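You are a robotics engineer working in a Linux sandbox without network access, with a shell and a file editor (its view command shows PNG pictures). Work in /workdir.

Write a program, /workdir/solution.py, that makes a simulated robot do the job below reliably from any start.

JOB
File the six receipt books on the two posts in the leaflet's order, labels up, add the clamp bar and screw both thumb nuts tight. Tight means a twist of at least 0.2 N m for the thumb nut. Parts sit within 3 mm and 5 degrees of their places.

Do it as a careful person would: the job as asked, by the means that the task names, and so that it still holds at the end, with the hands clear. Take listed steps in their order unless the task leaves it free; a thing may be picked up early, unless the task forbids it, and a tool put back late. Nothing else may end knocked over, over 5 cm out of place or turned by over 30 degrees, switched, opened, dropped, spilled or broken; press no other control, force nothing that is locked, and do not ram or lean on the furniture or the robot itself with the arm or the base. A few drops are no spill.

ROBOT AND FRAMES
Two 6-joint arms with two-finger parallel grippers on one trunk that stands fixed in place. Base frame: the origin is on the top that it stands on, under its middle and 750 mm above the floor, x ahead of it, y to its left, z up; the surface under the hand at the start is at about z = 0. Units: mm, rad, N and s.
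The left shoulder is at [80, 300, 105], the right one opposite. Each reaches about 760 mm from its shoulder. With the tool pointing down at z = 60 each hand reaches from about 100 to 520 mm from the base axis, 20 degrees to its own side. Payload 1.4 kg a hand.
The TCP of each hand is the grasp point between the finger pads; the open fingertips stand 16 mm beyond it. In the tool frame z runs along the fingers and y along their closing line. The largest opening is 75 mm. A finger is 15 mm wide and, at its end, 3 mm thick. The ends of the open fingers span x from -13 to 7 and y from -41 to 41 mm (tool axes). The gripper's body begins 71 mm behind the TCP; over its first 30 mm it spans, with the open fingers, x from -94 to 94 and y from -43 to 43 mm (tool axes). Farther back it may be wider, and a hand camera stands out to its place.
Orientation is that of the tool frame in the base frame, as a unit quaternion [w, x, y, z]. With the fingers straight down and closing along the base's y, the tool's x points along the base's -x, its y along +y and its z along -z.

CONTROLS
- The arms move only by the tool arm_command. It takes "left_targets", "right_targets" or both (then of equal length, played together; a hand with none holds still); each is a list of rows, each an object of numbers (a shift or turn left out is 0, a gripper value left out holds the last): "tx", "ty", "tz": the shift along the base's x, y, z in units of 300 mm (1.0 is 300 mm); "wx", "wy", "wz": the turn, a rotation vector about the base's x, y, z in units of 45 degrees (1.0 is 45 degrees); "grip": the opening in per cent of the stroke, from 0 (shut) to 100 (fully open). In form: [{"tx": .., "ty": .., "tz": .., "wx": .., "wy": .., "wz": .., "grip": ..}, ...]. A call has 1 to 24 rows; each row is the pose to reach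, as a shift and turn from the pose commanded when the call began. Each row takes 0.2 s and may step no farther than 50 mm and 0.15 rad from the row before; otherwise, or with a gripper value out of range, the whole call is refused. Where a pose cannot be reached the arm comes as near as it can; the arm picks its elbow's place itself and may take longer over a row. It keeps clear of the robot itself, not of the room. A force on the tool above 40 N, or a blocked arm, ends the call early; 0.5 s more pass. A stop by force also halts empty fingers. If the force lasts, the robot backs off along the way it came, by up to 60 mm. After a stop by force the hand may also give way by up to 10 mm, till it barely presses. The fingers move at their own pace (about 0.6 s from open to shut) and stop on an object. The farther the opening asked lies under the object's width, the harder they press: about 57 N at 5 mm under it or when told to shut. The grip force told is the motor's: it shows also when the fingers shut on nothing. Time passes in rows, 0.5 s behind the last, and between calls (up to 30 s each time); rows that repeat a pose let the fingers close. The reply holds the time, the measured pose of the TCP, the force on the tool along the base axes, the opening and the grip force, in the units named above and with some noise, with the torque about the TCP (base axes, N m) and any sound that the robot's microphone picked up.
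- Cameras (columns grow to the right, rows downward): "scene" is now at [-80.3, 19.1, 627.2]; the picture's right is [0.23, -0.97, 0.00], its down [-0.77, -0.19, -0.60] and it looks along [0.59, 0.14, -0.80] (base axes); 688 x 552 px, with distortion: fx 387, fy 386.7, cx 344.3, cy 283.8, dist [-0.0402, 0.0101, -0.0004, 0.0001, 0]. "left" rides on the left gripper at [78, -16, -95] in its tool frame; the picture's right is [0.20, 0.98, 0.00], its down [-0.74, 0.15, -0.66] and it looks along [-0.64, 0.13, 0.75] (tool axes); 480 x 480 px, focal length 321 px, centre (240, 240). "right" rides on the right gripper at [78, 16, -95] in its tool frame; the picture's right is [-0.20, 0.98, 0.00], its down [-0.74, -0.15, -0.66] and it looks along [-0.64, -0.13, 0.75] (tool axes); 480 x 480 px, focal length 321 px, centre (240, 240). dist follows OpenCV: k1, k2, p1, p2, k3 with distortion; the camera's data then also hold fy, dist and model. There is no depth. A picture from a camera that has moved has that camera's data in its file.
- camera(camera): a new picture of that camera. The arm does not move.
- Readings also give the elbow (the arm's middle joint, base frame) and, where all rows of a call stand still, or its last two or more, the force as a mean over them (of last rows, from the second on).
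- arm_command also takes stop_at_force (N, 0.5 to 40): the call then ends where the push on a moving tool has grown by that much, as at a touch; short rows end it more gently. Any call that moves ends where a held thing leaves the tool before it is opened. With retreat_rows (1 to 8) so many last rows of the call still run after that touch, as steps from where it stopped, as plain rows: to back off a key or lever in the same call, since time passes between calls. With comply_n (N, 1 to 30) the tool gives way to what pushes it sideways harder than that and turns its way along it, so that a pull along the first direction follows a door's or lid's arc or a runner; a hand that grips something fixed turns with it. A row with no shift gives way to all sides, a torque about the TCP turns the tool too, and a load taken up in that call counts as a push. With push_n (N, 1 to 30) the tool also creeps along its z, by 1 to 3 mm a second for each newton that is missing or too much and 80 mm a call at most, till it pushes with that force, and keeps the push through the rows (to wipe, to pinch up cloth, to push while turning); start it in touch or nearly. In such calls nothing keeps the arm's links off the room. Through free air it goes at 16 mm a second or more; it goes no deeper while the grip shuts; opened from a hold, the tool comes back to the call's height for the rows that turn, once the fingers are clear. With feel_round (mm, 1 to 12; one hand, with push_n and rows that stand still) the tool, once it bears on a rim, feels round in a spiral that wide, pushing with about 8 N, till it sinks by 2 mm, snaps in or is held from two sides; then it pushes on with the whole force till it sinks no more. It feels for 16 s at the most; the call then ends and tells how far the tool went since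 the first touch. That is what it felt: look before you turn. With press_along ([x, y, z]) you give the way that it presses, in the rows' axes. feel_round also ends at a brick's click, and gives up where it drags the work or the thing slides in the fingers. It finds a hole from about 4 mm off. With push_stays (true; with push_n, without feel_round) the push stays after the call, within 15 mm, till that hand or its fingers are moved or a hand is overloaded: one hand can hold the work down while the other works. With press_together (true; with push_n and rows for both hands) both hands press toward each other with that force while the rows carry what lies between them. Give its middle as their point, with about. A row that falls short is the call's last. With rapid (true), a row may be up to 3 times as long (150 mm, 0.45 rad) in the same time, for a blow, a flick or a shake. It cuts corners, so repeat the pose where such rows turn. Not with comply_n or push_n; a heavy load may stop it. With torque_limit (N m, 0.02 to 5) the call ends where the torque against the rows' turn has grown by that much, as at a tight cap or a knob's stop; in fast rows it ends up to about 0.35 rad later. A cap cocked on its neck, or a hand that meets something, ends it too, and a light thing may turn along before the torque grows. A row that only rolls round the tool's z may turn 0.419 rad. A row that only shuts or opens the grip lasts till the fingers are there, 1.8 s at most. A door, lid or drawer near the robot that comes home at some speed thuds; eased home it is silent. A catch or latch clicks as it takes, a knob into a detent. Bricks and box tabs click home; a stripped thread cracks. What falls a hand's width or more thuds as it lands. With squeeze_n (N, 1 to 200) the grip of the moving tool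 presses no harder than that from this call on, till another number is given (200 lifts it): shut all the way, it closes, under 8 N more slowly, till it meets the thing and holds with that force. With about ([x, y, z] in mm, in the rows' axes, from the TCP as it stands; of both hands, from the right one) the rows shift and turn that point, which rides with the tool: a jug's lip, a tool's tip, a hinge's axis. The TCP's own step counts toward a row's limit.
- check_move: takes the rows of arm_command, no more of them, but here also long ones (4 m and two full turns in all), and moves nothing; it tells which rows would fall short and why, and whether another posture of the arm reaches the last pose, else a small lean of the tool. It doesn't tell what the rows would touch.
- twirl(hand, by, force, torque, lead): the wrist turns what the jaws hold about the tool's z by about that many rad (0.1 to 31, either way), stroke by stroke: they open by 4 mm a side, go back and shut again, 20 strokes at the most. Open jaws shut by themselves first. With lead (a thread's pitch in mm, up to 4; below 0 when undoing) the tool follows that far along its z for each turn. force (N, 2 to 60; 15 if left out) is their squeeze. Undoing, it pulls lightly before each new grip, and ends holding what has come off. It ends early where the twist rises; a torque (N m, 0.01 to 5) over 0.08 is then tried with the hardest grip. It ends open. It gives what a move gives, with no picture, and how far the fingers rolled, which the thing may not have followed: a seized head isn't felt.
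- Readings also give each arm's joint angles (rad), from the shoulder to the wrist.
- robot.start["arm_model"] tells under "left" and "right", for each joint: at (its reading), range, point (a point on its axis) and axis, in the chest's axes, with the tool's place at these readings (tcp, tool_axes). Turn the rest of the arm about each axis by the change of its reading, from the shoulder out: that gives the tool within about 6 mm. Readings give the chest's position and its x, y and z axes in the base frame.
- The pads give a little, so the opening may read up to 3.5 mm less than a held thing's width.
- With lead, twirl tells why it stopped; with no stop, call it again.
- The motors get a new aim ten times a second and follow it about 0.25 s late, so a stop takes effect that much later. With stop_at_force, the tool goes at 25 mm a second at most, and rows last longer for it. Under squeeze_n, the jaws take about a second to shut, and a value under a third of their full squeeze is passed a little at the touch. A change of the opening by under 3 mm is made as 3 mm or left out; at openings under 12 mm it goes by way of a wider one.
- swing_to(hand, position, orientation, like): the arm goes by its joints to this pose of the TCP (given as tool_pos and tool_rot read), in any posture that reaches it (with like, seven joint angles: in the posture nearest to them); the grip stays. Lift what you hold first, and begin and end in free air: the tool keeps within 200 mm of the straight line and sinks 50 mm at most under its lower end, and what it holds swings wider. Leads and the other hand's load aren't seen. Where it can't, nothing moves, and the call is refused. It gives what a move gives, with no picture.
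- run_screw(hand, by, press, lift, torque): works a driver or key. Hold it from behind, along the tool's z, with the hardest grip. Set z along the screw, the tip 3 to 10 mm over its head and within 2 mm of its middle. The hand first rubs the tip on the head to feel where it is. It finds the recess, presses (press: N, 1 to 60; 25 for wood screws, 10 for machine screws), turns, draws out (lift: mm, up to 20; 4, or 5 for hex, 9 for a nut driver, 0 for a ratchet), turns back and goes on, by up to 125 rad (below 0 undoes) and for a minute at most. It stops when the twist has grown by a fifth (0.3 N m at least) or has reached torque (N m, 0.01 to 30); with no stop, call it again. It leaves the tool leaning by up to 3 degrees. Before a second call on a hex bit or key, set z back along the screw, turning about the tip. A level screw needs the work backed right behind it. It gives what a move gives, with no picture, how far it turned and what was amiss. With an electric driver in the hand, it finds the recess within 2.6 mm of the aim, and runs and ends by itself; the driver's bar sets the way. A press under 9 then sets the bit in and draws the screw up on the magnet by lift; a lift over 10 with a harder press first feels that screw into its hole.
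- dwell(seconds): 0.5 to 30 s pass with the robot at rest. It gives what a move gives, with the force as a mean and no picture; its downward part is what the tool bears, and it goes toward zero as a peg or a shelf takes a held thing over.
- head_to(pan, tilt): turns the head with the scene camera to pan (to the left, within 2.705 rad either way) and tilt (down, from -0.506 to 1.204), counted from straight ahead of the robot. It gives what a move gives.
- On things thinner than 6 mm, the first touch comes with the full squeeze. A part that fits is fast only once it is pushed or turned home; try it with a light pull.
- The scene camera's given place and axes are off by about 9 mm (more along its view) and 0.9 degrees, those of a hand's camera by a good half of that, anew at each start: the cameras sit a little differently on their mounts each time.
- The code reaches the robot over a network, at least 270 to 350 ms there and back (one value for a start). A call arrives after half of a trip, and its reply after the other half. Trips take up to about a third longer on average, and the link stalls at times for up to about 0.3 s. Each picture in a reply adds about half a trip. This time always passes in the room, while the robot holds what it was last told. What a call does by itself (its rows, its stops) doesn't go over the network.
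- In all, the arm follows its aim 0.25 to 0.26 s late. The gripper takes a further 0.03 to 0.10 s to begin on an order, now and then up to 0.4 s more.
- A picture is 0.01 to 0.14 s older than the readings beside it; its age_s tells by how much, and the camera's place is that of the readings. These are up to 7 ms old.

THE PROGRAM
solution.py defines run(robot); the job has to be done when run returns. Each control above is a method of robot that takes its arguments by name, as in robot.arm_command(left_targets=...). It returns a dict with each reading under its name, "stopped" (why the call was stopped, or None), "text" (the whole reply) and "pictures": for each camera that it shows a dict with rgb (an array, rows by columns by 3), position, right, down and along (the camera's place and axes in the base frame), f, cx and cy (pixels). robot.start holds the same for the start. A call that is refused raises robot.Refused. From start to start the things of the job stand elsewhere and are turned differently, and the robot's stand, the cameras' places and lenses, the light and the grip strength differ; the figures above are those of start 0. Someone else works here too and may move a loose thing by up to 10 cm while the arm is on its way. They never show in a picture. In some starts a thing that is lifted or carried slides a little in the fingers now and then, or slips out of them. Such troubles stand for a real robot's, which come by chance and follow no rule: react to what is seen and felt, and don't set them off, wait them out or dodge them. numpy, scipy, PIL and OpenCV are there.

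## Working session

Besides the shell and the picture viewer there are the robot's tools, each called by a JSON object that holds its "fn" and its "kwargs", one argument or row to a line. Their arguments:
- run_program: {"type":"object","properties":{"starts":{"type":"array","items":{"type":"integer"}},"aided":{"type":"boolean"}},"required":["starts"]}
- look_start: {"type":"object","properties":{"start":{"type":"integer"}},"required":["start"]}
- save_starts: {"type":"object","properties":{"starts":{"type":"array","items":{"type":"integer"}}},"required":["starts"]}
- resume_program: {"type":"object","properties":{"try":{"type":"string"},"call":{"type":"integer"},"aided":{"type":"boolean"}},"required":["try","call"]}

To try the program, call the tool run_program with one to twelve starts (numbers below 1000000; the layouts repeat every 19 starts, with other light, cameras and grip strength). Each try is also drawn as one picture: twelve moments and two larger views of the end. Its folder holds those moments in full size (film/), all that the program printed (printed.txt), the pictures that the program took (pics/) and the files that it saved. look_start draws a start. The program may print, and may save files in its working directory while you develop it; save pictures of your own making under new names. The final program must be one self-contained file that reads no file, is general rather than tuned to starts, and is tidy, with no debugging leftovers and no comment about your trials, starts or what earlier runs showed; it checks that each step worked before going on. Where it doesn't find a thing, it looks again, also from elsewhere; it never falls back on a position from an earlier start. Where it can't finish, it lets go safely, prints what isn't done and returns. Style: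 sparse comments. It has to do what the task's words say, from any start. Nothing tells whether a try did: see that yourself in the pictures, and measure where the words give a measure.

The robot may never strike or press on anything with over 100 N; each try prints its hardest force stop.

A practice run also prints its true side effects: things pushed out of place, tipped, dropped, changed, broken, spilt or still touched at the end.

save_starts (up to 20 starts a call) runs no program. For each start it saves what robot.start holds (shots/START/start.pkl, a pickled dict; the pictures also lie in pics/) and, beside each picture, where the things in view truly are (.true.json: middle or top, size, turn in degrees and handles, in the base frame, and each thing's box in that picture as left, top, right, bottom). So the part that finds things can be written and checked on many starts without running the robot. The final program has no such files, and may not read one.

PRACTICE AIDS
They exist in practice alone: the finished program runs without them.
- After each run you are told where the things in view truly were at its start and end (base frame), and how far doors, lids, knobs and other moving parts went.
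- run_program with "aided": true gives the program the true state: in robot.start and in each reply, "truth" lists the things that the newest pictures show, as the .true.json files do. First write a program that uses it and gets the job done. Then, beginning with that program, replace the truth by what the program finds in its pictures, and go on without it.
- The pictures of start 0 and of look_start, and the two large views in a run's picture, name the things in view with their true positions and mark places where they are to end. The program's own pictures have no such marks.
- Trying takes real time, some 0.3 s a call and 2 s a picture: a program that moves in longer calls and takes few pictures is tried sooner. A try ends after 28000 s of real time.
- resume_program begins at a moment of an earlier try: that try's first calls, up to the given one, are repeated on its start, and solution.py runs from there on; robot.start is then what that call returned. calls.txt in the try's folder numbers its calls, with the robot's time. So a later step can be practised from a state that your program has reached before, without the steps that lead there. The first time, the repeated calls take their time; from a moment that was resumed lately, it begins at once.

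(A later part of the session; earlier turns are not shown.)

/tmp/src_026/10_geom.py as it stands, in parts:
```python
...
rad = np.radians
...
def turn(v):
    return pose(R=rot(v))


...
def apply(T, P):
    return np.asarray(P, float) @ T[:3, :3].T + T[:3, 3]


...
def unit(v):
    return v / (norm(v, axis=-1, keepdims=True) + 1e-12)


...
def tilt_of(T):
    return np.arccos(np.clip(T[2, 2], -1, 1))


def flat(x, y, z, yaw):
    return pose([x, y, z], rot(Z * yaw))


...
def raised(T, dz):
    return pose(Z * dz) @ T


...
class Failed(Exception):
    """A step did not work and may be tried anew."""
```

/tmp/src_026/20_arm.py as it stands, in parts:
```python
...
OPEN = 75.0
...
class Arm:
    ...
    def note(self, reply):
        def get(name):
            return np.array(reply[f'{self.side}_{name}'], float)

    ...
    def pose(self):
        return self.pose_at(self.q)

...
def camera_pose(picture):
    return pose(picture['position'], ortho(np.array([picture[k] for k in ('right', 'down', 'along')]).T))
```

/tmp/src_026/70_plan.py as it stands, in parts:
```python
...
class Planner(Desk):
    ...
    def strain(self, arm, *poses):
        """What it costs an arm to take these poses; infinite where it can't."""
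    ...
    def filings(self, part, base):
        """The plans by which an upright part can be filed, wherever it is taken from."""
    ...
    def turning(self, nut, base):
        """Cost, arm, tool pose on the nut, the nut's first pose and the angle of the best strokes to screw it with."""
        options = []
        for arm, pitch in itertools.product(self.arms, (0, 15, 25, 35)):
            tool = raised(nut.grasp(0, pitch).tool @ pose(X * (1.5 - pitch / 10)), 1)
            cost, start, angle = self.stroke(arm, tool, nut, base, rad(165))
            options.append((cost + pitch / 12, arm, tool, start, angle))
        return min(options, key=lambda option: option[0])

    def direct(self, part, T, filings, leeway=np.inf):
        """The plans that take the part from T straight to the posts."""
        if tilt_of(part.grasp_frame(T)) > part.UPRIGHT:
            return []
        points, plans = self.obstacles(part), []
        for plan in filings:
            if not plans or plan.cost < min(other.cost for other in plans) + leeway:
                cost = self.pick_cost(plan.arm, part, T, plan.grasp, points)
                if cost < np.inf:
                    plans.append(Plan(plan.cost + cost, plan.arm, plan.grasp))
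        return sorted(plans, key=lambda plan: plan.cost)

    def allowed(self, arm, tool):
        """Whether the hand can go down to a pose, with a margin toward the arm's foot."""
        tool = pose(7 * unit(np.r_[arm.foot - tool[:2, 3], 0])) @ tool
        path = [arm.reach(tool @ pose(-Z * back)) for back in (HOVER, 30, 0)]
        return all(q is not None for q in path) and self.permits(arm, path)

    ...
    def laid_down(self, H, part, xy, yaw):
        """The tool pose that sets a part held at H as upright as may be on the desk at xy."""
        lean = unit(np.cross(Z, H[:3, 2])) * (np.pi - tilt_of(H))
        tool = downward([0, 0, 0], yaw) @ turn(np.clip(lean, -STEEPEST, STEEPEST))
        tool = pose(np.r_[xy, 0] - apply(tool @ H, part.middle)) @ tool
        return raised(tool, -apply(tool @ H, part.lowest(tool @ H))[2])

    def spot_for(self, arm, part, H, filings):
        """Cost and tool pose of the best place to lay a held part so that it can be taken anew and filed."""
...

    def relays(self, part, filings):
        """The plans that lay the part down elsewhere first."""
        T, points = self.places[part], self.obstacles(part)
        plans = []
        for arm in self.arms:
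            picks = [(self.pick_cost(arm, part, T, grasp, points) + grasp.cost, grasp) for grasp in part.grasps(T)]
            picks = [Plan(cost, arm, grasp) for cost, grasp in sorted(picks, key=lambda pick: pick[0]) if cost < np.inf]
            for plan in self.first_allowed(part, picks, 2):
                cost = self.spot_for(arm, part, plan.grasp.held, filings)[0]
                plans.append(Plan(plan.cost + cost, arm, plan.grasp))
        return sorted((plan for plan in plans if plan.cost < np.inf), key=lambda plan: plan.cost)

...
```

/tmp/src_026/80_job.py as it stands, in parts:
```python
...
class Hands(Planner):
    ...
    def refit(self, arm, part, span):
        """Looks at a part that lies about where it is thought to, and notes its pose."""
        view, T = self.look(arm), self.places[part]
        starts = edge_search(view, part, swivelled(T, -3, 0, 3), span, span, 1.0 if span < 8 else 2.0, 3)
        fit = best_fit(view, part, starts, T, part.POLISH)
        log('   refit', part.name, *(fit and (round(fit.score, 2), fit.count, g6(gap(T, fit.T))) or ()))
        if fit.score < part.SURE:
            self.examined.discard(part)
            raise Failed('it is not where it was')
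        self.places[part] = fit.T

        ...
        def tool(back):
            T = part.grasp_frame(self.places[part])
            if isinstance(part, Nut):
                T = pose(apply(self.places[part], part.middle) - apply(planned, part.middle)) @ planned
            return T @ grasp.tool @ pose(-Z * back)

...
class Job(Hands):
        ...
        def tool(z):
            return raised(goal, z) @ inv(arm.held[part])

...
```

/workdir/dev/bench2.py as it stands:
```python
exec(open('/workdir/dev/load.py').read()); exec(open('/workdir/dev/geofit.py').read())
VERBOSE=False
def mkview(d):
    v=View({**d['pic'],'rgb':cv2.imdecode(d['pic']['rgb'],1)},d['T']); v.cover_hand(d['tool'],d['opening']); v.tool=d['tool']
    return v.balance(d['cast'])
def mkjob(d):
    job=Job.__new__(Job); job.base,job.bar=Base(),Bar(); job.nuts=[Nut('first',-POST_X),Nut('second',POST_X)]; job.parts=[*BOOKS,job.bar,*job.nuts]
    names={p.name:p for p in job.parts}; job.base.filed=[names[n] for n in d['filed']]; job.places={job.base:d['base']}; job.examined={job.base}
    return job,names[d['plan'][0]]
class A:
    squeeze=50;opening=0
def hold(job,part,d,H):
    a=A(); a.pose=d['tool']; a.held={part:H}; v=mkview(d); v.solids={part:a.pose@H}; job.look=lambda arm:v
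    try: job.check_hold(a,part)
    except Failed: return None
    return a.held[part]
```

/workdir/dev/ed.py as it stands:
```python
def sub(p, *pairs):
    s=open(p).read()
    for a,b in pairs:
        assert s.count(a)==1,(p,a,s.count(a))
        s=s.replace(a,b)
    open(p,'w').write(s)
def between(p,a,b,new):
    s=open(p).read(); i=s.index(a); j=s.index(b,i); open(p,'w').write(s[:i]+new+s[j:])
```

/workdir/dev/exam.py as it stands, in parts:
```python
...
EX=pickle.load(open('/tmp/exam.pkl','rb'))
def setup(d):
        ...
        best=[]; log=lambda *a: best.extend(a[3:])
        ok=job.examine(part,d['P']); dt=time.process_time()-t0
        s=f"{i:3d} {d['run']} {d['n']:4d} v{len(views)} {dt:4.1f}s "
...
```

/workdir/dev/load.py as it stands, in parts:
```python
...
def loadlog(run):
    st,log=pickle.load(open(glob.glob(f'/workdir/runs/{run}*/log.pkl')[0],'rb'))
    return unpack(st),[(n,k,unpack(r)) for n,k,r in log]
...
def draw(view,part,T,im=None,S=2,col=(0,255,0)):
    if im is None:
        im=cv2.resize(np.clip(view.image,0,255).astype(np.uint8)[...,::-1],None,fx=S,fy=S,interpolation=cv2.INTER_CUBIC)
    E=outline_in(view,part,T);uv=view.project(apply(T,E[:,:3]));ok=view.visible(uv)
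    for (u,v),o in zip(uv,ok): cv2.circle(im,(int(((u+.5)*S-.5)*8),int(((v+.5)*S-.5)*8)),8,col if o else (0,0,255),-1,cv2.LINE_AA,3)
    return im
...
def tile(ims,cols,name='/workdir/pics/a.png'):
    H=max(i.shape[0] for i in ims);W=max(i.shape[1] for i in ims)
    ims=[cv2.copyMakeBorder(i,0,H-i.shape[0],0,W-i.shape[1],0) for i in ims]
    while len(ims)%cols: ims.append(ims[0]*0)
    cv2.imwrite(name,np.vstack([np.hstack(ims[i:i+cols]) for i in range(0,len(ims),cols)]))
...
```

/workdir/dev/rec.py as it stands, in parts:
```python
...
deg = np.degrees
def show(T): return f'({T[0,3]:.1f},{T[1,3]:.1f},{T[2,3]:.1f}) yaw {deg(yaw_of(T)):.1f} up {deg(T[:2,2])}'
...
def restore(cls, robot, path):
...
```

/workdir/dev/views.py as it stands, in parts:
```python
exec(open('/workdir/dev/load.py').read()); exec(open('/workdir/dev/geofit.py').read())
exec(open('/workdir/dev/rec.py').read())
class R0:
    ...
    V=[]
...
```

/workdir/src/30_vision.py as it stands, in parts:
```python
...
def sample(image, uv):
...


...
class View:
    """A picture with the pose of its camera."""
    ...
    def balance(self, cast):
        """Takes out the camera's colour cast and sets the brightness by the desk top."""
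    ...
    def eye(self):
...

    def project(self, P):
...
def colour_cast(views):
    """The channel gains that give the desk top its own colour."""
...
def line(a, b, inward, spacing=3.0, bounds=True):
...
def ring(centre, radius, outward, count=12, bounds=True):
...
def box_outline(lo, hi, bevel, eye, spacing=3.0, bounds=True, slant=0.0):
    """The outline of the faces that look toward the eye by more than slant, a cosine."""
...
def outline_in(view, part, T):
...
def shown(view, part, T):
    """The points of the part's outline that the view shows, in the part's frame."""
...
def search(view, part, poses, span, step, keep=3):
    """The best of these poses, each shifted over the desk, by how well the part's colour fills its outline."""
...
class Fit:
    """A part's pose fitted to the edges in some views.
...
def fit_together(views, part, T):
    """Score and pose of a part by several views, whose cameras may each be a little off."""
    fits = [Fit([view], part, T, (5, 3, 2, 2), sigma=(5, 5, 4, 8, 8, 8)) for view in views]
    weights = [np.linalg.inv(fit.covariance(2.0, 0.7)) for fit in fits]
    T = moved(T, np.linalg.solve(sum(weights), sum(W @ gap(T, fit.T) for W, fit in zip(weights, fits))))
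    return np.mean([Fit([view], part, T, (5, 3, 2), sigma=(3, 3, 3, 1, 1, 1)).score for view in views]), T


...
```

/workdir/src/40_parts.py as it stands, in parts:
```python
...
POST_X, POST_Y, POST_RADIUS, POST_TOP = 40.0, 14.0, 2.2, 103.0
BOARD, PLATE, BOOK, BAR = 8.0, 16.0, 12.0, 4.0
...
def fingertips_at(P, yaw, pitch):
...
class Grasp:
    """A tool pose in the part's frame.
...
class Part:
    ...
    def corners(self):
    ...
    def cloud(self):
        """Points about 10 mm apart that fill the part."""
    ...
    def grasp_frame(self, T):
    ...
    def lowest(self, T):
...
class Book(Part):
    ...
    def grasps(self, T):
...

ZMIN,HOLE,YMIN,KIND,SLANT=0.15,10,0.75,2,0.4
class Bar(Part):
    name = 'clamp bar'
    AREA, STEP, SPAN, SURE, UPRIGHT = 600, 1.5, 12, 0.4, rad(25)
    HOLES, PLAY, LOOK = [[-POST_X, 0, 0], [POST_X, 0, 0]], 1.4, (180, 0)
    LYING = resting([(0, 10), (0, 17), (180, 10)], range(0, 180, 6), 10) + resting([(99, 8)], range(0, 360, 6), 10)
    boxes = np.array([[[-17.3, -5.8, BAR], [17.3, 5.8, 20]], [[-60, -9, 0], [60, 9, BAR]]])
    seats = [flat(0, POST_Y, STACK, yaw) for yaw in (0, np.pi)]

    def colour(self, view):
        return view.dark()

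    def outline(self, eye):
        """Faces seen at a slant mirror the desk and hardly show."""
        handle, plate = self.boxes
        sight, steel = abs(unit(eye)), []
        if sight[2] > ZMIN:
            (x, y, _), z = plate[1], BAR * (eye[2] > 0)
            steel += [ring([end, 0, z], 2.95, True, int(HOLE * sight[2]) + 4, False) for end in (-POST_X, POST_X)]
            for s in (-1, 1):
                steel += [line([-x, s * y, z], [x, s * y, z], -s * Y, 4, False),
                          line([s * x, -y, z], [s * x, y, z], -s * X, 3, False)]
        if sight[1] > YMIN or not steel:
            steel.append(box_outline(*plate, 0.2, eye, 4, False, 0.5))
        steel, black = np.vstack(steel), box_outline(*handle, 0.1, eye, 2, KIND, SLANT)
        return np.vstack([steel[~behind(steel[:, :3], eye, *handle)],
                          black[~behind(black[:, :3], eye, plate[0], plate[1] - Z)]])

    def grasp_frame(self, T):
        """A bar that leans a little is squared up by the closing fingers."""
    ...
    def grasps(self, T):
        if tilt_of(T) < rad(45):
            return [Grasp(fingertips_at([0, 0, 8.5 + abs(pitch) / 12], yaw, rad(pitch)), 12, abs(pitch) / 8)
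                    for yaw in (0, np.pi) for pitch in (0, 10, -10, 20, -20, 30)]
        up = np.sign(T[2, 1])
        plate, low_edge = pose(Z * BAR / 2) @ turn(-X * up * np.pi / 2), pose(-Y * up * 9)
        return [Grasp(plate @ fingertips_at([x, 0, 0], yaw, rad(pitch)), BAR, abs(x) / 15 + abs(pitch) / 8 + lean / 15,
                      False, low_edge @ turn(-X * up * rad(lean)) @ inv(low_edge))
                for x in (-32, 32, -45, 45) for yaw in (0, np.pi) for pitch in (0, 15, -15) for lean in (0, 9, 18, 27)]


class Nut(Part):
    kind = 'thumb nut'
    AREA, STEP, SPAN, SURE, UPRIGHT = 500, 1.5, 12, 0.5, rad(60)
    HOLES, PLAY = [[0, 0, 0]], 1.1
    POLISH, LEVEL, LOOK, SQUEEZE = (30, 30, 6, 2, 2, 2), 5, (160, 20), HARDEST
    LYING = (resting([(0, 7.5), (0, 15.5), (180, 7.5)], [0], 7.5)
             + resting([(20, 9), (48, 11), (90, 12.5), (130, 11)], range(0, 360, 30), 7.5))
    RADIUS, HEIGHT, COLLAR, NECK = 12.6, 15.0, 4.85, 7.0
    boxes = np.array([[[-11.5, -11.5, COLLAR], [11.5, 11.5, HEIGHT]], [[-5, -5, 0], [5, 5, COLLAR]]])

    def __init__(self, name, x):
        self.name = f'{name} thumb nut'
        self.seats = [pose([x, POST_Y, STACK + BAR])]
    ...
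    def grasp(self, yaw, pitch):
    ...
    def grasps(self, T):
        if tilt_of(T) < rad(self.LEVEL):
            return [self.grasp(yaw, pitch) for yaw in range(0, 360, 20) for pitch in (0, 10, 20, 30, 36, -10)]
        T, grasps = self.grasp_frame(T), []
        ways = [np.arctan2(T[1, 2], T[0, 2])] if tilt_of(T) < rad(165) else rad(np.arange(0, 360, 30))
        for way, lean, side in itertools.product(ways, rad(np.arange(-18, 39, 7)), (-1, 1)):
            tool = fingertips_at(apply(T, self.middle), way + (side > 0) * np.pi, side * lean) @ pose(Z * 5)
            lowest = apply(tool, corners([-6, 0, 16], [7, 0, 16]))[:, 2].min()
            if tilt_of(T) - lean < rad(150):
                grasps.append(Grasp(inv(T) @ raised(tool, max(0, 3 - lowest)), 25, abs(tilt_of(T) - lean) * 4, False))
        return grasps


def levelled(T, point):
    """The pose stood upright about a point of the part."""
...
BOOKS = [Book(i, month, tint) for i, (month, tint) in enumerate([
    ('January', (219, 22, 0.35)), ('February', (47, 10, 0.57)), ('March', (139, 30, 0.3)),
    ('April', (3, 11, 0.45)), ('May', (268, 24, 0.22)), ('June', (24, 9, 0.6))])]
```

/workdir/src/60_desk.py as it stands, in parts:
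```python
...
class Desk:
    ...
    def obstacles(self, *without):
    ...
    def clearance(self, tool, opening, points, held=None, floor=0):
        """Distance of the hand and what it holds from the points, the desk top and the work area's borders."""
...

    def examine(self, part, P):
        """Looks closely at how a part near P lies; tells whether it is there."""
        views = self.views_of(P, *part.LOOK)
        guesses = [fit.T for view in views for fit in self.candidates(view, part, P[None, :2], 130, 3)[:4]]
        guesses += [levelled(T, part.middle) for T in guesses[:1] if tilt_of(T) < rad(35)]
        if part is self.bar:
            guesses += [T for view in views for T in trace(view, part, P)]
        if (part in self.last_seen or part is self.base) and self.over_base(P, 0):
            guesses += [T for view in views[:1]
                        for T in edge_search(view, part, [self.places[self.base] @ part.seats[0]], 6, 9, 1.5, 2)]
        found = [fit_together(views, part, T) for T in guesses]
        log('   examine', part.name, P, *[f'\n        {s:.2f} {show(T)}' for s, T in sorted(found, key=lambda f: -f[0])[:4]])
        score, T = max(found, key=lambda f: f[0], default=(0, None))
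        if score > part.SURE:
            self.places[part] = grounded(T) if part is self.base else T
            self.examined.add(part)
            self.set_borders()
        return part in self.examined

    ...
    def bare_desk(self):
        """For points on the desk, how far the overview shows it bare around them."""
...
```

```bash
cd /workdir; python3 - <<'E'
exec(open('dev/ed.py').read())
sub('src/40_parts.py',("ZMIN,HOLE,YMIN,KIND,SLANT=0.15,10,0.75,2,0.4\n",""))
between('src/40_parts.py','''        """Faces seen at a slant''','''        return np.vstack([steel[~behind''','''        """Faces seen at a slant mirror the desk and hardly show."""
        handle, plate = self.boxes
        if abs(unit(eye)[2]) > 0.3:
            (x, y, _), z = plate[1], BAR * (eye[2] > 0)
            steel = [ring([end, 0, z], 2.95, True, 12, False) for end in (-POST_X, POST_X)]
            for s in (-1, 1):
                steel += [line([-x, s * y, z], [x, s * y, z], -s * Y, 4, False),
                          line([s * x, -y, z], [s * x, y, z], -s * X, 3, False)]
        else:
            steel = [box_outline(*plate, 0.2, eye, 4, False, 0.4)]
        steel, black = np.vstack(steel), box_outline(*handle, 0.1, eye, 2, 2, 0.4)
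''')
sub('src/30_vision.py',
("""    return np.mean([Fit([view], part, T, (5, 3, 2), sigma=(3, 3, 3, 1, 1, 1)).score for view in views]), T
""","""    score = np.mean([Fit([view], part, T, (5, 3, 2), sigma=(3, 3, 3, 1, 1, 1)).score for view in views])
    sunk = -apply(T, part.lowest(T))[2]
    return score - 0.04 * max(0, sunk - 3), T
"""))
E
(python3 dev/exam.py bar 0 2 > /tmp/e0.txt & python3 dev/exam.py bar 1 2 > /tmp/e1.txt; wait); sort -n /tmp/e0.txt /tmp/e1.txt | cut -c1-170 | sed 's/_start/_/; s/truth//' > /tmp/e.txt; grep -E "BAD|MISS|FALSE" /tmp/e.txt; grep -vE "BAD|MISS|FALSE" /tmp/e.txt | grep -o "seen [0-9.]* tilt [0-9]*" | sort | head -20 | tr '\n' ';'; grep -h -A1 "down" runs/025*/debug.txt | grep -c seated
```

```text
  3 022_121  295 v2  8.1s  [437.0, -35.0, 98.0] 176.0 0 d=1 seen 0.58 tilt 176 err [-15.11  -1.22 -83.37] BAD
277 026_237  210 v2  4.6s  [177.0, 54.0, 8.0] 177.0 99 d=1 seen 0.79 tilt 115 err [ 1.67 -2.75  4.31] BAD
282 026_237  258 v2  5.0s  [177.0, 54.0, 8.0] 177.0 99 d=1 seen 0.82 tilt 115 err [ 1.72 -2.76  4.19] BAD
283 026_237  267 v1  1.9s  [177.0, 54.0, 8.0] 177.0 99 d=435 seen 0.42 tilt 94 err [ 438.52 -148.51    4.91] BAD
285 026_237  281 v2  5.0s  [177.0, 54.0, 8.0] 177.0 99 d=54 seen 0.57 tilt 5 err [-1.55  1.26  9.5 ] BAD
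288 026_237  322 v2  4.7s  [177.0, 54.0, 8.0] 177.0 99 d=391 seen 0.43 tilt 174 err [398.43 -82.36   3.17] BAD
289 026_237  331 v2  5.7s  [177.0, 54.0, 8.0] 177.0 99 d=14 seen 0.61 tilt 111 err [ 1.39 -2.54  4.64] BAD
292 026_237  367 v2  4.9s  [177.0, 54.0, 8.0] 177.0 99 d=1 seen 0.81 tilt 115 err [ 1.38 -2.82  4.28] BAD
325 026_240  294 v2  4.1s  [284.0, 98.0, 10.0] -84.0 180 d=69 none 0.33 MISS
326 026_240  298 v2  4.2s  [284.0, 98.0, 10.0] -84.0 180 d=108 seen 0.57 tilt 107 err [ 87.31 -30.16   5.49] BAD
327 026_240  323 v2  3.7s  [284.0, 98.0, 10.0] -84.0 180 d=109 seen 0.43 tilt 106 err [ 95.08 -36.76  -2.76] BAD
329 026_240  337 v2  5.2s  [284.0, 98.0, 10.0] -84.0 180 d=587 seen 0.45 tilt 169 err [ 235.01 -558.38   -0.67] BAD
331 026_240  346 v2  4.9s  [284.0, 98.0, 10.0] -84.0 180 d=116 seen 0.64 tilt 171 err [-4.56 10.    6.47] BAD
333 026_240  359 v2  4.9s  [284.0, 98.0, 10.0] -84.0 180 d=69 none 0.33 MISS
334 026_240  363 v2  5.1s  [284.0, 98.0, 10.0] -84.0 180 d=108 seen 0.47 tilt 7 err [ 45.65 -37.     5.86] BAD
335 026_240  386 v2  4.7s  [284.0, 98.0, 10.0] -84.0 180 d=60 seen 0.46 tilt 106 err [ 94.3  -35.41  -1.38] BAD
357 026_244  182 v2  7.1s  [524.0, 151.0, 16.0] -95.0 20 d=3 seen 0.84 tilt 3 err [-95.89  43.08  -0.41] BAD
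369 026_246  240 v2  6.3s  [177.0, 63.0, 8.0] 172.0 99 d=548 seen 0.42 tilt 173 err [ 342.41 -419.59    3.48] BAD
seen 0.57 tilt 3;seen 0.63 tilt 102;seen 0.64 tilt 111;seen 0.65 tilt 102;seen 0.65 tilt 95;seen 0.65 tilt 98;seen 0.66 tilt 0;seen 0.70 tilt 1;seen 0.71 tilt 103;seen 0.72 tilt 97;seen 0.73 tilt 101;seen 0.73 tilt 105;seen 0.73 tilt 2;seen 0.75 tilt 0;seen 0.75 tilt 12;seen 0.75 tilt 2;seen 0.77 tilt 0;seen 0.77 tilt 171;seen 0.77 tilt 2;seen 0.78 tilt 11;69
```

```bash
cd /workdir; cat > /tmp/v5.py <<'E'
import sys; ids=list(map(int,sys.argv[1:]))
__name__='x'; exec(open('/workdir/dev/exam.py').read()); VERBOSE=True
ims=[]
for i in ids:
    job,part,views,t=setup(EX[i]); job.examine(part,EX[i]['P']); T=job.places.get(part)
    for v in views:
        print(len(shown(v,part,T)),len(outline_in(v,part,T))); ims.append(draw(v,part,T,S=1))
tile(ims,4)
E
python3 /tmp/v5.py 357 326 285 334
```

```text
   examine clamp bar [526.71 152.45  14.  ] 
        0.84 (427.9,194.5,5.6) yaw 93.2 up [ 1.17 -2.35] 
        0.84 (427.9,194.5,5.5) yaw 93.2 up [ 1.15 -2.29] 
        0.79 (522.4,149.3,6.4) yaw 85.0 up [18.92  1.57] 
        0.79 (522.4,149.3,6.4) yaw 85.0 up [18.92  1.56]
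19 140
11 131
   examine clamp bar [330.   0.  12.] 
        0.57 (370.7,77.4,18.5) yaw 4.4 up [  3.75 -54.6 ] 
        0.43 (393.1,68.3,0.9) yaw 4.7 up [ -0.32 -11.75] 
        0.43 (393.5,68.3,0.6) yaw 4.6 up [ -0.97 -11.8 ] 
        0.30 (379.6,68.0,-1.3) yaw 3.6 up [ -0.87 -13.29]
76 116
20 106
   examine clamp bar [180.   0.  12.] 
        0.57 (174.9,56.0,7.5) yaw -3.8 up [ 3.02 -4.4 ] 
        0.57 (174.9,56.2,6.8) yaw -3.9 up [ 3.36 -4.59] 
        0.56 (203.5,54.3,1.7) yaw 176.0 up [-1.12 -3.56] 
        0.56 (179.0,55.6,7.0) yaw 176.5 up [ 1.62 -3.86]
100 130
68 140
   examine clamp bar [330.   0.  12.] 
        0.47 (329.9,62.2,5.9) yaw 3.9 up [-1.31 -6.9 ] 
        0.46 (335.2,63.1,1.9) yaw 3.8 up [-0.36 -6.8 ] 
        0.44 (342.6,74.6,10.6) yaw 3.1 up [  3.08 -55.01] 
        0.42 (330.0,62.3,8.1) yaw 4.5 up [-2.61 -7.88]
123 130
45 130
```

View /workdir/pics/a.png

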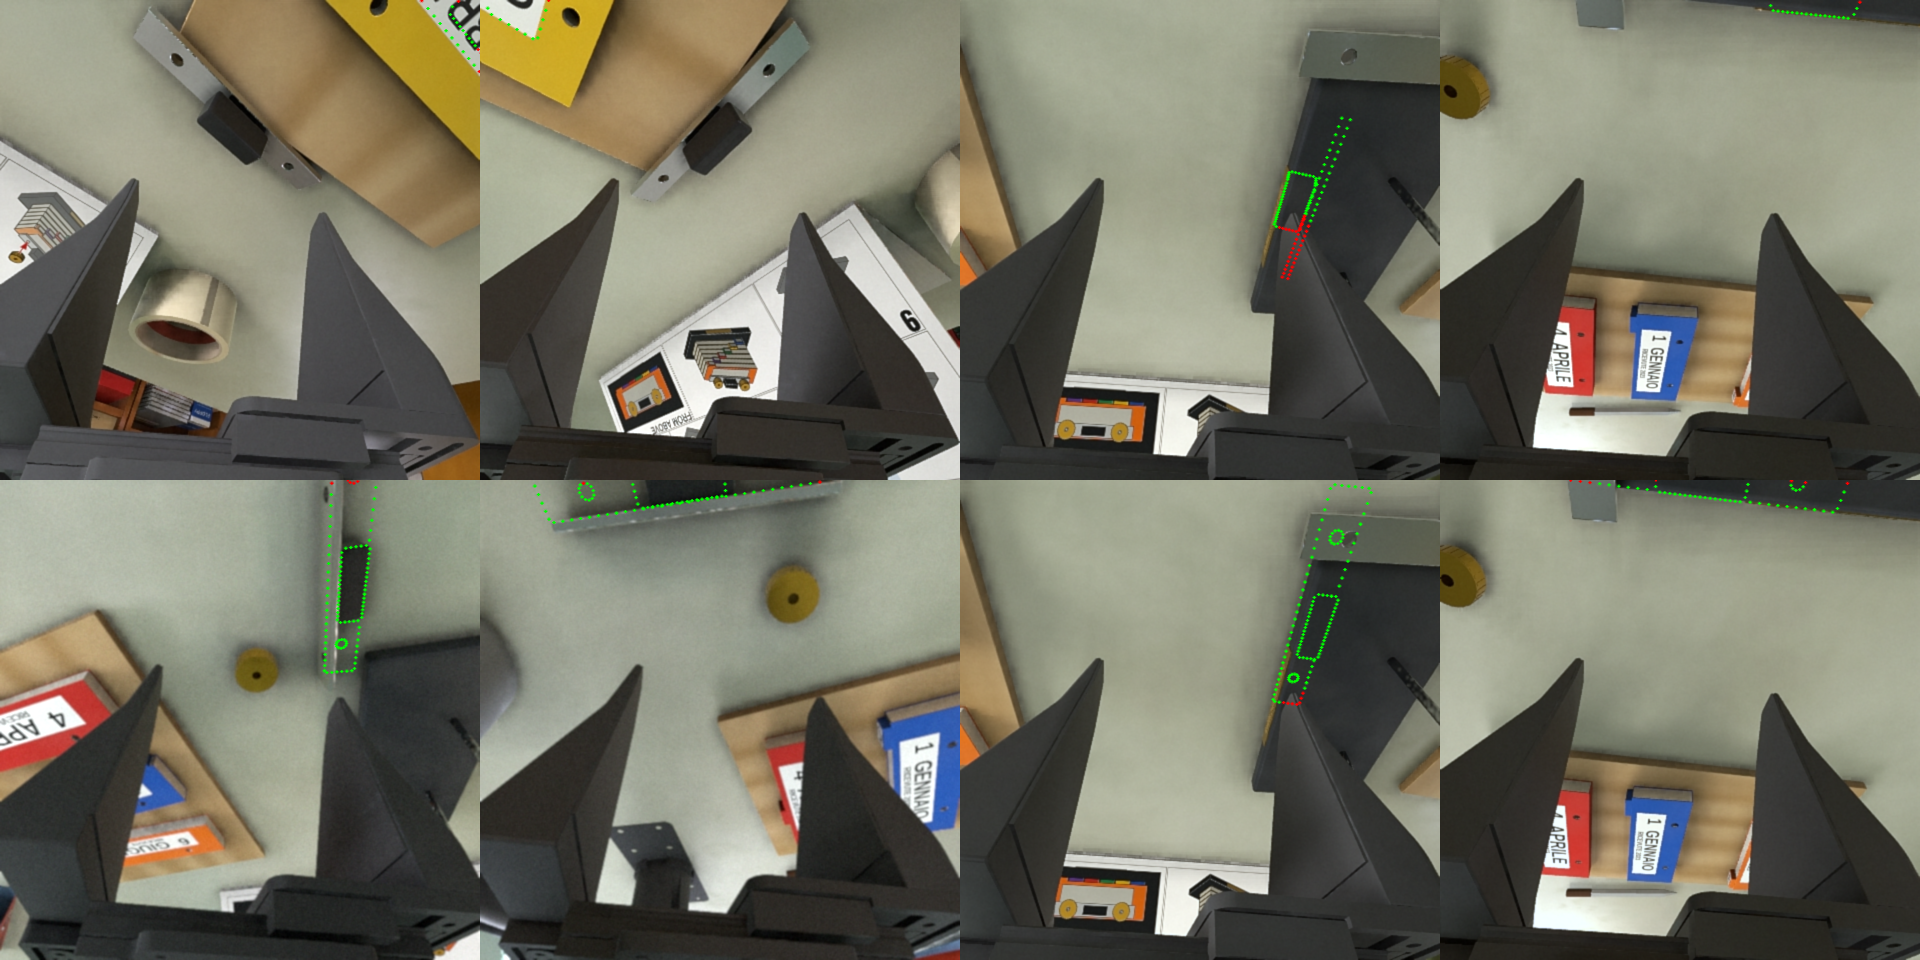

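```bash
cd /workdir; python3 - <<'E'
exec(open('dev/ed.py').read())
sub('src/30_vision.py',
("""    score = np.mean([Fit([view], part, T, (5, 3, 2), sigma=(3, 3, 3, 1, 1, 1)).score for view in views])
    sunk = -apply(T, part.lowest(T))[2]
    return score - 0.04 * max(0, sunk - 3), T
""","""    fits = [Fit([view], part, T, (5, 3, 2), sigma=(3, 3, 3, 1, 1, 1)) for view in views]
    score = np.mean([0.3 + (fit.score - 0.3) * min(1, 1.3 * fit.count / len(outline_in(view, part, T)))
                     for view, fit in zip(views, fits)])
    below_desk = -apply(T, part.lowest(T))[2]
    return score - 0.04 * max(0, below_desk - 3), T
"""))
sub('src/60_desk.py',
("def examine(self, part, P):","def examine(self, part, P, again=True):"),
("""        if score > part.SURE:
            self.places""","""        if again and score > 0.8 * part.SURE and norm((apply(T, part.middle) - P)[:2]) > 25:
            return self.examine(part, apply(T, part.middle), False)
        if score > part.SURE:
            self.places"""))
sub('src/40_parts.py',("600, 1.5, 12, 0.4, rad(25)","600, 1.5, 12, 0.5, rad(25)"))
sub('dev/exam.py',("job.examine(part,d['P'])","job.examine(part,d['P'],False)"))
E
(python3 dev/exam.py ' ' 0 2 > /tmp/e0.txt & python3 dev/exam.py ' ' 1 2 > /tmp/e1.txt; wait); sort -n /tmp/e0.txt /tmp/e1.txt > /tmp/e.txt; cat > /tmp/sum.py <<'E'
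import pickle,re,numpy as np
EX=pickle.load(open('/tmp/exam.pkl','rb'))
S={}
for l in open('/tmp/e.txt'):
    i=int(l.split()[0]); n=EX[i]['name']
    k='nut' if 'nut' in n else 'bar' if 'bar' in n else 'book'
    m=re.search(r'seen ([\d.]+)',l)
    if re.search('BAD|MISS|FALSE',l):
        z=re.search(r', ([\d.]+)\]',l)
        if not EX[i]['run'].startswith('022') and not (z and float(z[1])>24): print(n[:5],l.strip()[:150])
    elif m: S.setdefault(k,[]).append(float(m[1]))
for k,v in S.items(): print(k,len(v),np.percentile(v,[0,5,25,50,100]))
E
python3 /tmp/sum.py
```

```text
secon 210 026_start228  135 v2  2.0s truth [335.0, -267.0, 10.0] -177.0 43 d=4 seen 0.92 tilt 1 err [82.25 62.    3.64] BAD
first 218 026_start229  104 v2  1.8s truth [423.0, -130.0, 20.0] -179.0 90 d=3 none 0.39 MISS
secon 245 026_start232  309 v2  1.3s truth [263.0, -7.0, 8.0] -90.0 0 d=2 seen 0.89 tilt 1 err [-23.39 -51.39  -0.52] BAD
first 261 026_start235   46 v2  2.1s truth [511.0, -263.0, 16.0] -96.0 0 d=4 seen 0.79 tilt 1 err [ -6.85 -67.92   0.42] BAD
first 263 026_start235   94 v2  2.1s truth [507.0, -266.0, 16.0] -97.0 0 d=6 seen 0.78 tilt 2 err [ -2.63 -64.36   0.77] BAD
clamp 277 026_start237  210 v2  4.8s truth [177.0, 54.0, 8.0] 177.0 99 d=1 seen 0.79 tilt 115 err [ 1.67 -2.75  4.31] BAD
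clamp 282 026_start237  258 v2  5.2s truth [177.0, 54.0, 8.0] 177.0 99 d=1 seen 0.82 tilt 115 err [ 1.72 -2.76  4.19] BAD
clamp 285 026_start237  281 v2  5.8s truth [177.0, 54.0, 8.0] 177.0 99 d=54 none 0.50 MISS
clamp 289 026_start237  331 v2  6.2s truth [177.0, 54.0, 8.0] 177.0 99 d=14 seen 0.61 tilt 111 err [ 1.39 -2.54  4.64] BAD
clamp 292 026_start237  367 v2  5.2s truth [177.0, 54.0, 8.0] 177.0 99 d=1 seen 0.81 tilt 115 err [ 1.38 -2.82  4.28] BAD
clamp 325 026_start240  294 v2  5.1s truth [284.0, 98.0, 10.0] -84.0 180 d=69 none 0.33 MISS
clamp 331 026_start240  346 v2  5.4s truth [284.0, 98.0, 10.0] -84.0 180 d=116 seen 0.59 tilt 171 err [-4.56 10.    6.47] BAD
clamp 333 026_start240  359 v2  5.0s truth [284.0, 98.0, 10.0] -84.0 180 d=69 none 0.33 MISS
clamp 335 026_start240  386 v2  4.8s truth [284.0, 98.0, 10.0] -84.0 180 d=60 none 0.46 MISS
secon 343 026_start241  169 v2  2.0s truth [259.0, -80.0, 8.0] -51.0 0 d=2 seen 0.90 tilt 1 err [ 41.36 -40.09   1.12] BAD
bar 60 [0.57   0.6495 0.745  0.81   0.94  ]
nut 110 [0.58   0.6345 0.8025 0.85   0.97  ]
book 27 [0.92  0.936 0.955 0.97  1.   ]
```

```bash
cd /workdir; head -c 1500 dev/bench.py; cat /tmp/plan_test.py; ls shots | wc -l; ls runs/026_start240 runs/026_start244 runs/026_start237 | grep state | tr '\n' ' '; grep -A12 "RESULT February" runs/026_start237/debug.txt runs/026_start239/debug.txt | cut -c1-200; grep -A22 " 251  495.5 TRUTH" runs/026_start239/debug.txt | cut -c1-160
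```

```text
exec(open('/workdir/dev/views.py').read())
import os,sys
VERBOSE=False
def log(*a): pass
def collect(run):
    folder=glob.glob(f'/workdir/runs/{run}*')[0]
    lines=open(folder+'/debug.txt').read().split('\n')
    states=sorted(int(f.split('_')[-1][:-4]) for f in glob.glob(folder+'/state_*.pkl'))
    st,L=loadlog(run); rb=R0(st)
    job=restore(Job,rb,f'{folder}/state_{states[0]}.pkl')
    V={};tools={}
    for i,(n,k,r) in enumerate(L):
        if n=='camera' and k['camera']!='scene':
            rb.next=r; a=job.arms[k['camera']=='right']; a.held={}; pic=a.look()
            V[i+1]=dict(pic={**pic,'rgb':cv2.imencode('.png',pic['rgb'])[1]},T=a.pose@a.mount,tool=a.pose,opening=a.opening,cast=a.cast,side=a.side,truth=r.get('truth'))
        elif 'left_tool_pos' in r:
            for a in job.arms: a.note(r)
            tools[i+1]={a.side:a.pose for a in job.arms}
    out=[];pend=[];holds=[];plan=None;lastpeck=None;pecks=0
    for l in lines:
        m=re.match(r'\s*(\d+)\s+[\d.]+ (.*)',l)
        if not m: continue
        c,t=int(m[1]),m[2].strip()
        if t.endswith('direct') or t.endswith('RELAY'):
            name=t.split(' (')[0]; vec=re.findall(r'\[([^\]]*)\]',t); p,z=[np.array(x.split(),float) for x in vec[-2:]]
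            plan=(name,p,z);pend=[];holds=[];pecks=0
        elif t.startswith('hold') and plan:
            holds.append(c)
        elif t.startswith('shift'): pend.append(None)
        elif t.startswith('posts') and pend and pend[-1] is None: pend[-1]=(c,limport sys
exec(open('/workdir/dev/load.py').read())
class FR:
    class Refused(Exception): pass
    def __init__(s,st): s.start=st
    def camera(s,camera): return s.start
    def check_move(s,**k): return {'text':''}
for L in map(int,sys.argv[1:]):
    st=pickle.load(open(f'/workdir/shots/{L}/start.pkl','rb'))
    job=Job(FR(st)); job.park=lambda arm: None
    t=time.time(); job.survey(); print('layout',L,'survey',round(time.time()-t,1),'missing',[p.name for p in [job.base]+job.parts if p not in job.places], show(job.places[job.base]))
    job.survey=lambda: None
    job.places[job.base]=flat(*job.places[job.base][:2,3],0,yaw_of(job.places[job.base]))
    for p in job.parts:
        if p not in job.places: continue
        t=time.time()
        try:
            plan,once=job.plan(p)
            print(f'   {p.name:18s}',show(job.places[p]),plan.arm.side,round(plan.cost,1),'direct' if once else 'RELAY',round(time.time()-t,1),'s')
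        except Failed as f: print('   ',p.name,show(job.places[p]),'FAILED',f,round(time.time()-t,1))
        job.places.pop(p); job.base.filed.append(p)
    for n in job.nuts:
        t=time.time(); c,arm,tool,start,ang=job.turning(n,job.places[job.base]); print('   turning',round(c,1),arm.side,round(deg(ang)),tool[:3,2],round(time.time()-t,1))
19
state_118.pkl state_163.pkl state_406.pkl state_42.pkl state_444.pkl state_90.pkl state_105.pkl state_205.pkl state_399.pkl state_42.pkl state_435.pkl state_82.pkl state_114.pkl state_177.pkl state_230.pkl state_273.pkl state_51.pkl state_91.pkl runs/026_start237/debug.txt: 444  917.4 RESULT February book 100 12 True
runs/026_start237/debug.txt- 444  917.4 CHECKPOINT 444 
runs/026_start237/debug.txt- 449  934.6 END
--
runs/026_start239/debug.txt: 361  703.5 RESULT February book 100 12 True
runs/026_start239/debug.txt- 361  703.5 CHECKPOINT 361 
runs/026_start239/debug.txt- 365  715.1 END
 251  495.5 TRUTH clamp bar ([371.0, 278.0, 8.0], -1.0, 99) seen 104 (410.8,280.2,10.3) yaw 179.1 up [ 0.97 55.47]
 253  500.9 clamp bar left 4.5 [32. 16.  2.] [ 0. -1. -0.] RELAY
 255  504.9    refit clamp bar 0.7 124 [-1.3  0.3 -4.7  5.  -3.3  1.1]
 257  506.9    refit clamp bar 0.51 124 [ 4.7  0.5 -9.   4.1 -3.3 -0.3]
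 261  517.4    at grasp [  4.4  -2.1 -15.3  -0.   -0.4  -0.1]
 262  519.0    opening 3.1 37.6
 264  520.7    hold 0.82 17 [-2.3  1.   8.4 -5.6 -4.5  1.6] 3.1 37.2 0.0
 267  529.9    laid (274.1,196.7,8.4) yaw 114.6 up [28.18 15.83] [ 0.4 -0.5 29.9 -0.1  0.4 -0.1] [0.4 0.5 1.6]
 269  532.1 FAILED clamp bar out of reach
 278  551.4    examine clamp bar [275.05 245.16   3.86] 
        0.67 (271.0,240.9,-1.0) yaw 134.9 up [0.04 0.3 ] 
        0.67 (270.9,240.8,-0.9) yaw 134.9 up [0.37 0.55] 
        0.44 (265.9,240.4,9.3) yaw 137.9 up [ 5.68 -1.83] 
        0.44 (265.8,240.4,9.4) yaw 137.9 up [ 5.78 -1.82]
 278  551.4 TRUTH clamp bar ([270.0, 241.0, 10.0], -45.0, 0) seen 0 (271.0,240.9,-1.0) yaw 134.9 up [0.04 0.3 ]
 278  551.4 clamp bar left 2.4 [ 0.   0.  24.5] [ 0.  0. -1.] direct
 280  555.1    refit clamp bar 0.76 154 [-0.4  0.7  0.3 -0.4  0.5  0.4]
 282  557.0    refit clamp bar 0.73 154 [ 0.5 -0.2 -0.5 -0.  -0.3 -0.1]
 286  567.3    at grasp [-0.5  1.1  0.4  0.1  0.1 -0.1]
 287  568.7    opening 12.4 31.5
 289  570.5    hold 0.7 75 [ 0.7  0.5 -0.4  0.6 -0.3 -0.1] 12.4 31.0 0.0
 291  575.2 DROP clamp bar (239.8,139.3,79.9) yaw 89.8 up [-0.15  0.13]
 303  599.2    examine clamp bar [241.69 138.44  18.12] 
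```

```bash
cd /workdir; cat > /tmp/p2.py <<'E'
import sys
exec(open('/workdir/dev/views.py').read())
def setup(run,state):
    st,lg=loadlog(run); rb=R0(st); rb.check_move=lambda **k:{'text':''}; rb.Refused=End
    job=restore(Job,rb,f'/workdir/runs/{run}/state_{state}.pkl')
    for a in job.arms: a.note(next(r for n,k,r in lg[state-1::-1] if 'left_tool_pos' in r))
    pic=next(r for n,k,r in lg[state-1::-1] if n=='camera' and k['camera']=='scene')['pictures']['scene']
    job.overview=View(pic,job.head_error@camera_pose(pic)); job.overview.balance(colour_cast([job.overview]))
    job.park=lambda a:None; job.survey=lambda:None
    return job
if __name__=='__main__':
  for run,state in (('026_start240',205),('026_start244',177)):
    job=setup(run,state); part=job.nuts[1]; T=job.places[part]; print(show(T),deg(tilt_of(T)))
    pts=job.obstacles(part); fil=job.filings(part,job.places[job.base])
    for arm in job.arms[1:]:
        for g in part.grasps(T):
            fr=part.grasp_frame(T); tool=fr@g.tool
            s=job.strain(arm,tool,tool@pose(-Z*30)); room=job.clearance(tool,41,pts,floor=apply(fr,part.lowest(fr))[2]-1)
            if s<np.inf: print(tool[:3,2],tool[:3,0],round(s,1),round(room,1), job.spot_for(arm,part,g.held,fil)[0] if room>.5 else '')
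E
python3 /tmp/p2.py
```

```text
(492.9,-346.1,12.7) yaw -1.9 up [-0.72 -0.19] 179.25628279478892
[ 0.   -0.52 -0.86] [-0.   -0.86  0.52] 0 0.0 
[-0.   -0.52 -0.86] [ 0.    0.86 -0.52] 0 5.9 4.666666666666667
[ 0.   -0.62 -0.79] [-0.   -0.79  0.62] 0 0.0 
[-0.   -0.62 -0.79] [ 0.    0.79 -0.62] 0 0.0 
[ 0.26 -0.45 -0.86] [ 0.43 -0.74  0.52] 2.5 0.0 
[ 0.26 -0.45 -0.86] [-0.43  0.74 -0.52] 0 5.9 4.666666666666667
[ 0.31 -0.53 -0.79] [ 0.39 -0.68  0.62] 2.3 0.0 
[ 0.31 -0.53 -0.79] [-0.39  0.68 -0.62] 0 0.0 
[ 0.45 -0.26 -0.86] [-0.74  0.43 -0.52] 0 5.9 4.666666666666667
[ 0.53 -0.31 -0.79] [-0.68  0.39 -0.62] 0 4.7 4.666666666666667
[ 0.52 -0.   -0.86] [-0.86  0.   -0.52] 0 5.9 4.666666666666667
[ 0.62 -0.   -0.79] [-0.79  0.   -0.62] 0 0.0 
[ 0.45  0.26 -0.86] [-0.74 -0.43 -0.52] 0 5.9 4.256640744178792
[ 0.53  0.31 -0.79] [-0.68 -0.39 -0.62] 0 5.8 4.666666666666667
[ 0.26  0.45 -0.86] [0.43 0.74 0.52] 0 -4.1 
[ 0.26  0.45 -0.86] [-0.43 -0.74 -0.52] 0 -3.8 
[ 0.31  0.53 -0.79] [0.39 0.68 0.62] 0 -14.6 
[ 0.31  0.53 -0.79] [-0.39 -0.68 -0.62] 0 -14.2 
[ 0.    0.52 -0.86] [0.   0.86 0.52] 2.0 5.9 1.6666666666666667
[ 0.    0.52 -0.86] [-0.   -0.86 -0.52] 1.6 5.9 3.751507526721504
[ 0.    0.62 -0.79] [-0.   -0.79 -0.62] 2.6 -3.4 
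(480.9,-256.5,22.8) yaw -4.7 up [ 0.1  -0.42] 179.57136887508372
[-0.   -0.52 -0.86] [-0.   -0.86  0.52] 1.9 -1.7 
[-0.   -0.52 -0.86] [ 0.    0.86 -0.52] 1.5 -2.2 
[-0.   -0.62 -0.79] [-0.   -0.79  0.62] 2.9 -2.1 
[-0.   -0.62 -0.79] [ 0.    0.79 -0.62] 2.5 -2.7 
[ 0.26 -0.45 -0.86] [ 0.43 -0.74  0.52] 0 -1.7 
[ 0.26 -0.45 -0.86] [-0.43  0.74 -0.52] 0 -2.2 
[ 0.31 -0.53 -0.79] [ 0.39 -0.68  0.62] 0 -2.1 
[ 0.31 -0.53 -0.79] [-0.39  0.68 -0.62] 0 -2.7 
[ 0.45 -0.26 -0.86] [-0.74  0.43 -0.52] 0 -2.2 
[ 0.53 -0.31 -0.79] [-0.68  0.39 -0.62] 0 -2.7 
[ 0.52  0.   -0.86] [-0.86 -0.   -0.52] 0 -2.2 
[ 0.62  0.   -0.79] [-0.79 -0.   -0.62] 0 -2.7 
[ 0.45  0.26 -0.86] [-0.74 -0.43 -0.52] 0 -2.2 
[ 0.53  0.31 -0.79] [-0.68 -0.39 -0.62] 0 -2.7 
[ 0.26  0.45 -0.86] [0.43 0.74 0.52] 1.8 -1.7 
[ 0.26  0.45 -0.86] [-0.43 -0.74 -0.52] 0 -2.2 
[ 0.31  0.53 -0.79] [0.39 0.68 0.62] 1.6 -2.1 
[ 0.31  0.53 -0.79] [-0.39 -0.68 -0.62] 0 -2.7 
[ 0.    0.52 -0.86] [0.   0.86 0.52] 0 -1.7 
[ 0.    0.52 -0.86] [-0.   -0.86 -0.52] 0 -2.2 
[ 0.    0.62 -0.79] [0.   0.79 0.62] 0 -2.1 
[ 0.    0.62 -0.79] [-0.   -0.79 -0.62] 0.1 -2.7 
```

```bash
cd /workdir; python3 - <<'E'
exec(open('dev/ed.py').read())
between('src/70_plan.py','''        options = []
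        for xy in spots[order[:80]]:''','''    def relays(''','''        options = []
        for xy in spots[order]:
            here = []
            for yaw in rad(np.arange(0, 360, 30)):
                tool = self.laid_down(H, part, xy, yaw)
                T = levelled(tool @ H, part.middle)
                T = raised(T, -T[2, 3])
                if bare(apply(T, part.cloud())).min() < 18:
                    continue
                cost = self.strain(arm, tool, raised(tool, 40))
                if cost < np.inf and self.clearance(tool, OPEN, points, {part: H}, floor=-50) > 10:
                    after = self.direct(part, T, filings[:40], 0)
                    here.append((cost + (after[0].cost if after else 50), tool))
            here.sort(key=lambda option: option[0])
            options += itertools.islice((option for option in here[:2] if self.allowed(arm, option[1])), 1)
            if sum(cost < 50 for cost, _ in options) >= 3 or len(options) > 10:
                break
        return min(options, key=lambda option: option[0], default=(np.inf, None))

''')
sub('src/40_parts.py',
("""            lowest = apply(tool, corners([-6, 0, 16], [7, 0, 16]))[:, 2].min()
""","""            lowest = apply(tool, corners([-6, 0, 16], [7, 0, 16]))[:, 2].min() - max(0, apply(T, self.lowest(T))[2])
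"""),
("(30, 30, 6, 2, 2, 2), 5, (160, 20)","(30, 30, 2, 2, 2, 2), 5, (160, 20)"),
("    HOLES, PLAY, LOOK = [[-POST_X, 0, 0], [POST_X, 0, 0]], 1.4, (180, 0)\n","    HOLES, PLAY = [[-POST_X, 0, 0], [POST_X, 0, 0]], 1.4\n    POLISH, LOOK = (30, 30, 2, 4, 4, 10), (180, 0)\n"),
("""        up = np.sign(T[2, 1])
""","""        if tilt_of(T) > rad(145):
            return [Grasp(turn(X * np.pi) @ pose(-Z * 2) @ turn(X * rad(roll)) @ fingertips_at([0, 0, -7], yaw, rad(pitch)),
                          18, abs(pitch) / 8, False)
                    for roll in (-12, 12) for yaw in (0, np.pi) for pitch in (0, 15, -15)]
        up = np.sign(T[2, 1])
"""))
sub('src/80_job.py',("""        if fit.score < part.SURE:
            self.examined.discard(part)
            raise Failed('it is not where it was')""","""        if fit.score < 0.85 * part.SURE:
            self.examined.discard(part)
            raise Failed('it is not where it was')"""))
E
cat > /tmp/p3.py <<'E'
__name__='x'; exec(open('/tmp/p2.py').read())
for run,state in (('026_start240',205),('026_start244',177)):
    job=setup(run,state); part=job.nuts[1]; t=time.time(); plan,once=job.plan(part); print(run,plan.cost,plan.arm.side,once,time.time()-t)
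for run,state in (('026_start237',444),('026_start239',361)):
    job=setup(run,state); part=BOOKS[1]; arm=[a for a in job.arms if a.held][0]; t=time.time()
    c,tool=job.spot_for(arm,part,arm.held[part],job.filings(part,job.places[job.base])); print(run,c,tool is not None and show(tool@arm.held[part]),time.time()-t)
job=setup('026_start240',399); part=job.bar; job.places[part]=flat(240,130,10,rad(-84))@turn(X*np.pi)@pose(-Z*10); t=time.time()
plan,once=job.plan(part); print(plan.cost,once,plan.grasp.tool.round(2),time.time()-t)
c,tool=job.spot_for(plan.arm,part,plan.grasp.held,job.filings(part,job.places[job.base])); print(tool.round(2),deg(tilt_of(tool@plan.grasp.held)))
job=setup('026_start237',406); part=job.bar; job.places[part]=flat(177,54,8,rad(177))@turn(X*rad(99))@pose(-Z*10); t=time.time()
plan,once=job.plan(part); print(plan.cost,once,plan.grasp.tool.round(2),time.time()-t)
E
python3 /tmp/p3.py
```

```text
026_start240 11.528215562255802 right False 1.1762325763702393
026_start244 13.298921319444863 right False 1.3090031147003174
026_start237 inf False 0.7080259323120117
026_start239 inf False 0.7306432723999023
2.1158634152905984 False [[-1.    0.    0.    0.  ]
 [ 0.   -0.98 -0.21  1.87]
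 [ 0.   -0.21  0.98 -6.8 ]
 [ 0.    0.    0.    1.  ]] 0.8752989768981934
[[ -1.     0.     0.   200.  ]
 [  0.     0.64  -0.77  75.72]
 [  0.    -0.77  -0.64  19.36]
 [  0.     0.     0.     1.  ]] 118.00000000000001
9.811846490130588 False [[  1.  -0.   0. -32.]
 [ -0.  -0.  -1.  16.]
 [  0.   1.  -0.   2.]
 [  0.   0.   0.   1.]] 1.8794028759002686
```

```bash
cd /workdir; python3 - <<'E'
exec(open('dev/ed.py').read())
sub('src/40_parts.py',("""            return [Grasp(turn(X * np.pi) @ pose(-Z * 2) @ turn(X * rad(roll)) @ fingertips_at([0, 0, -7], yaw, rad(pitch)),
                          18, abs(pitch) / 8, False)
                    for roll in (-12, 12) for yaw in (0, np.pi) for pitch in (0, 15, -15)]
""","""            return [Grasp(turn(X * np.pi) @ fingertips_at([0, 0, -9], yaw, rad(pitch)), 18, abs(pitch) / 8, False)
                    for yaw in (0, np.pi) for pitch in (0, 15, -15)]
"""))
sub('src/70_plan.py',("""        lean = unit(np.cross(Z, H[:3, 2])) * (np.pi - tilt_of(H))
""","""        lean = (unit(np.cross(Z, H[:3, 2])) if tilt_of(H) > rad(22) else X) * (np.pi - tilt_of(H))
"""))
E
cat > /tmp/p3.py <<'E'
__name__='x'; exec(open('/tmp/p2.py').read())
ims=[]
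for run,state in (('026_start237',444),('026_start239',361)):
    job=setup(run,state); part=BOOKS[1]; arm=[a for a in job.arms if a.held][0]; print(arm.side,arm.held[part].round(2))
    bare=job.bare_desk(); P=np.stack(np.meshgrid(np.arange(600,0,-2),np.arange(600,-600,-2),[0],indexing='ij'),-1)[:,:,0].astype(float)
    b=bare(P.reshape(-1,3)).reshape(P.shape[:2]); im=sample(job.overview.image,job.overview.project(P)).clip(0,255).astype(np.uint8)[...,::-1].copy()
    im2=im.copy(); im2[b>1]=(0,120,0); im2[b>18]=(0,200,0); im2[b>42]=(0,255,255); ims+=[im,im2]
tile([cv2.resize(i,None,fx=1.5,fy=1.5) for i in ims],2)
E
python3 /tmp/p3.py
```

```text
left [[-0.94  0.   -0.33  1.42]
 [-0.    1.    0.02 -0.2 ]
 [ 0.33  0.02 -0.94 18.65]
 [ 0.    0.    0.    1.  ]]Traceback (most recent call last):
  File "/tmp/p3.py", line 6, in <module>
    b=bare(P.reshape(-1,3)).reshape(P.shape[:2]); im=sample(job.overview.image,job.overview.project(P)).clip(0,255).astype(np.uint8)[...,::-1].copy()
      ~~~~^^^^^^^^^^^^^^^^^
  File "/workdir/src/60_desk.py", line 300, in <lambda>
    return lambda Q: sample(room, (Q[None, :, 1::-1] + [600, 0]) / 4)[0]
                     ~~~~~~^^^^^^^^^^^^^^^^^^^^^^^^^^^^^^^^^^^^^^^^^^
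  File "/workdir/src/30_vision.py", line 14, in sample
    return cv2.remap(image, uv, None, cv2.INTER_LINEAR, borderMode=cv2.BORDER_REPLICATE)
           ~~~~~~~~~^^^^^^^^^^^^^^^^^^^^^^^^^^^^^^^^^^^^^^^^^^^^^^^^^^^^^^^^^^^^^^^^^^^^
cv2.error: OpenCV(4.12.0) /io/opencv/modules/imgproc/src/imgwarp.cpp:1713: error: (-215:Assertion failed) dst.cols < SHRT_MAX && dst.rows < SHRT_MAX && src.cols < SHRT_MAX && src.rows < SHRT_MAX in function 'remap'
```

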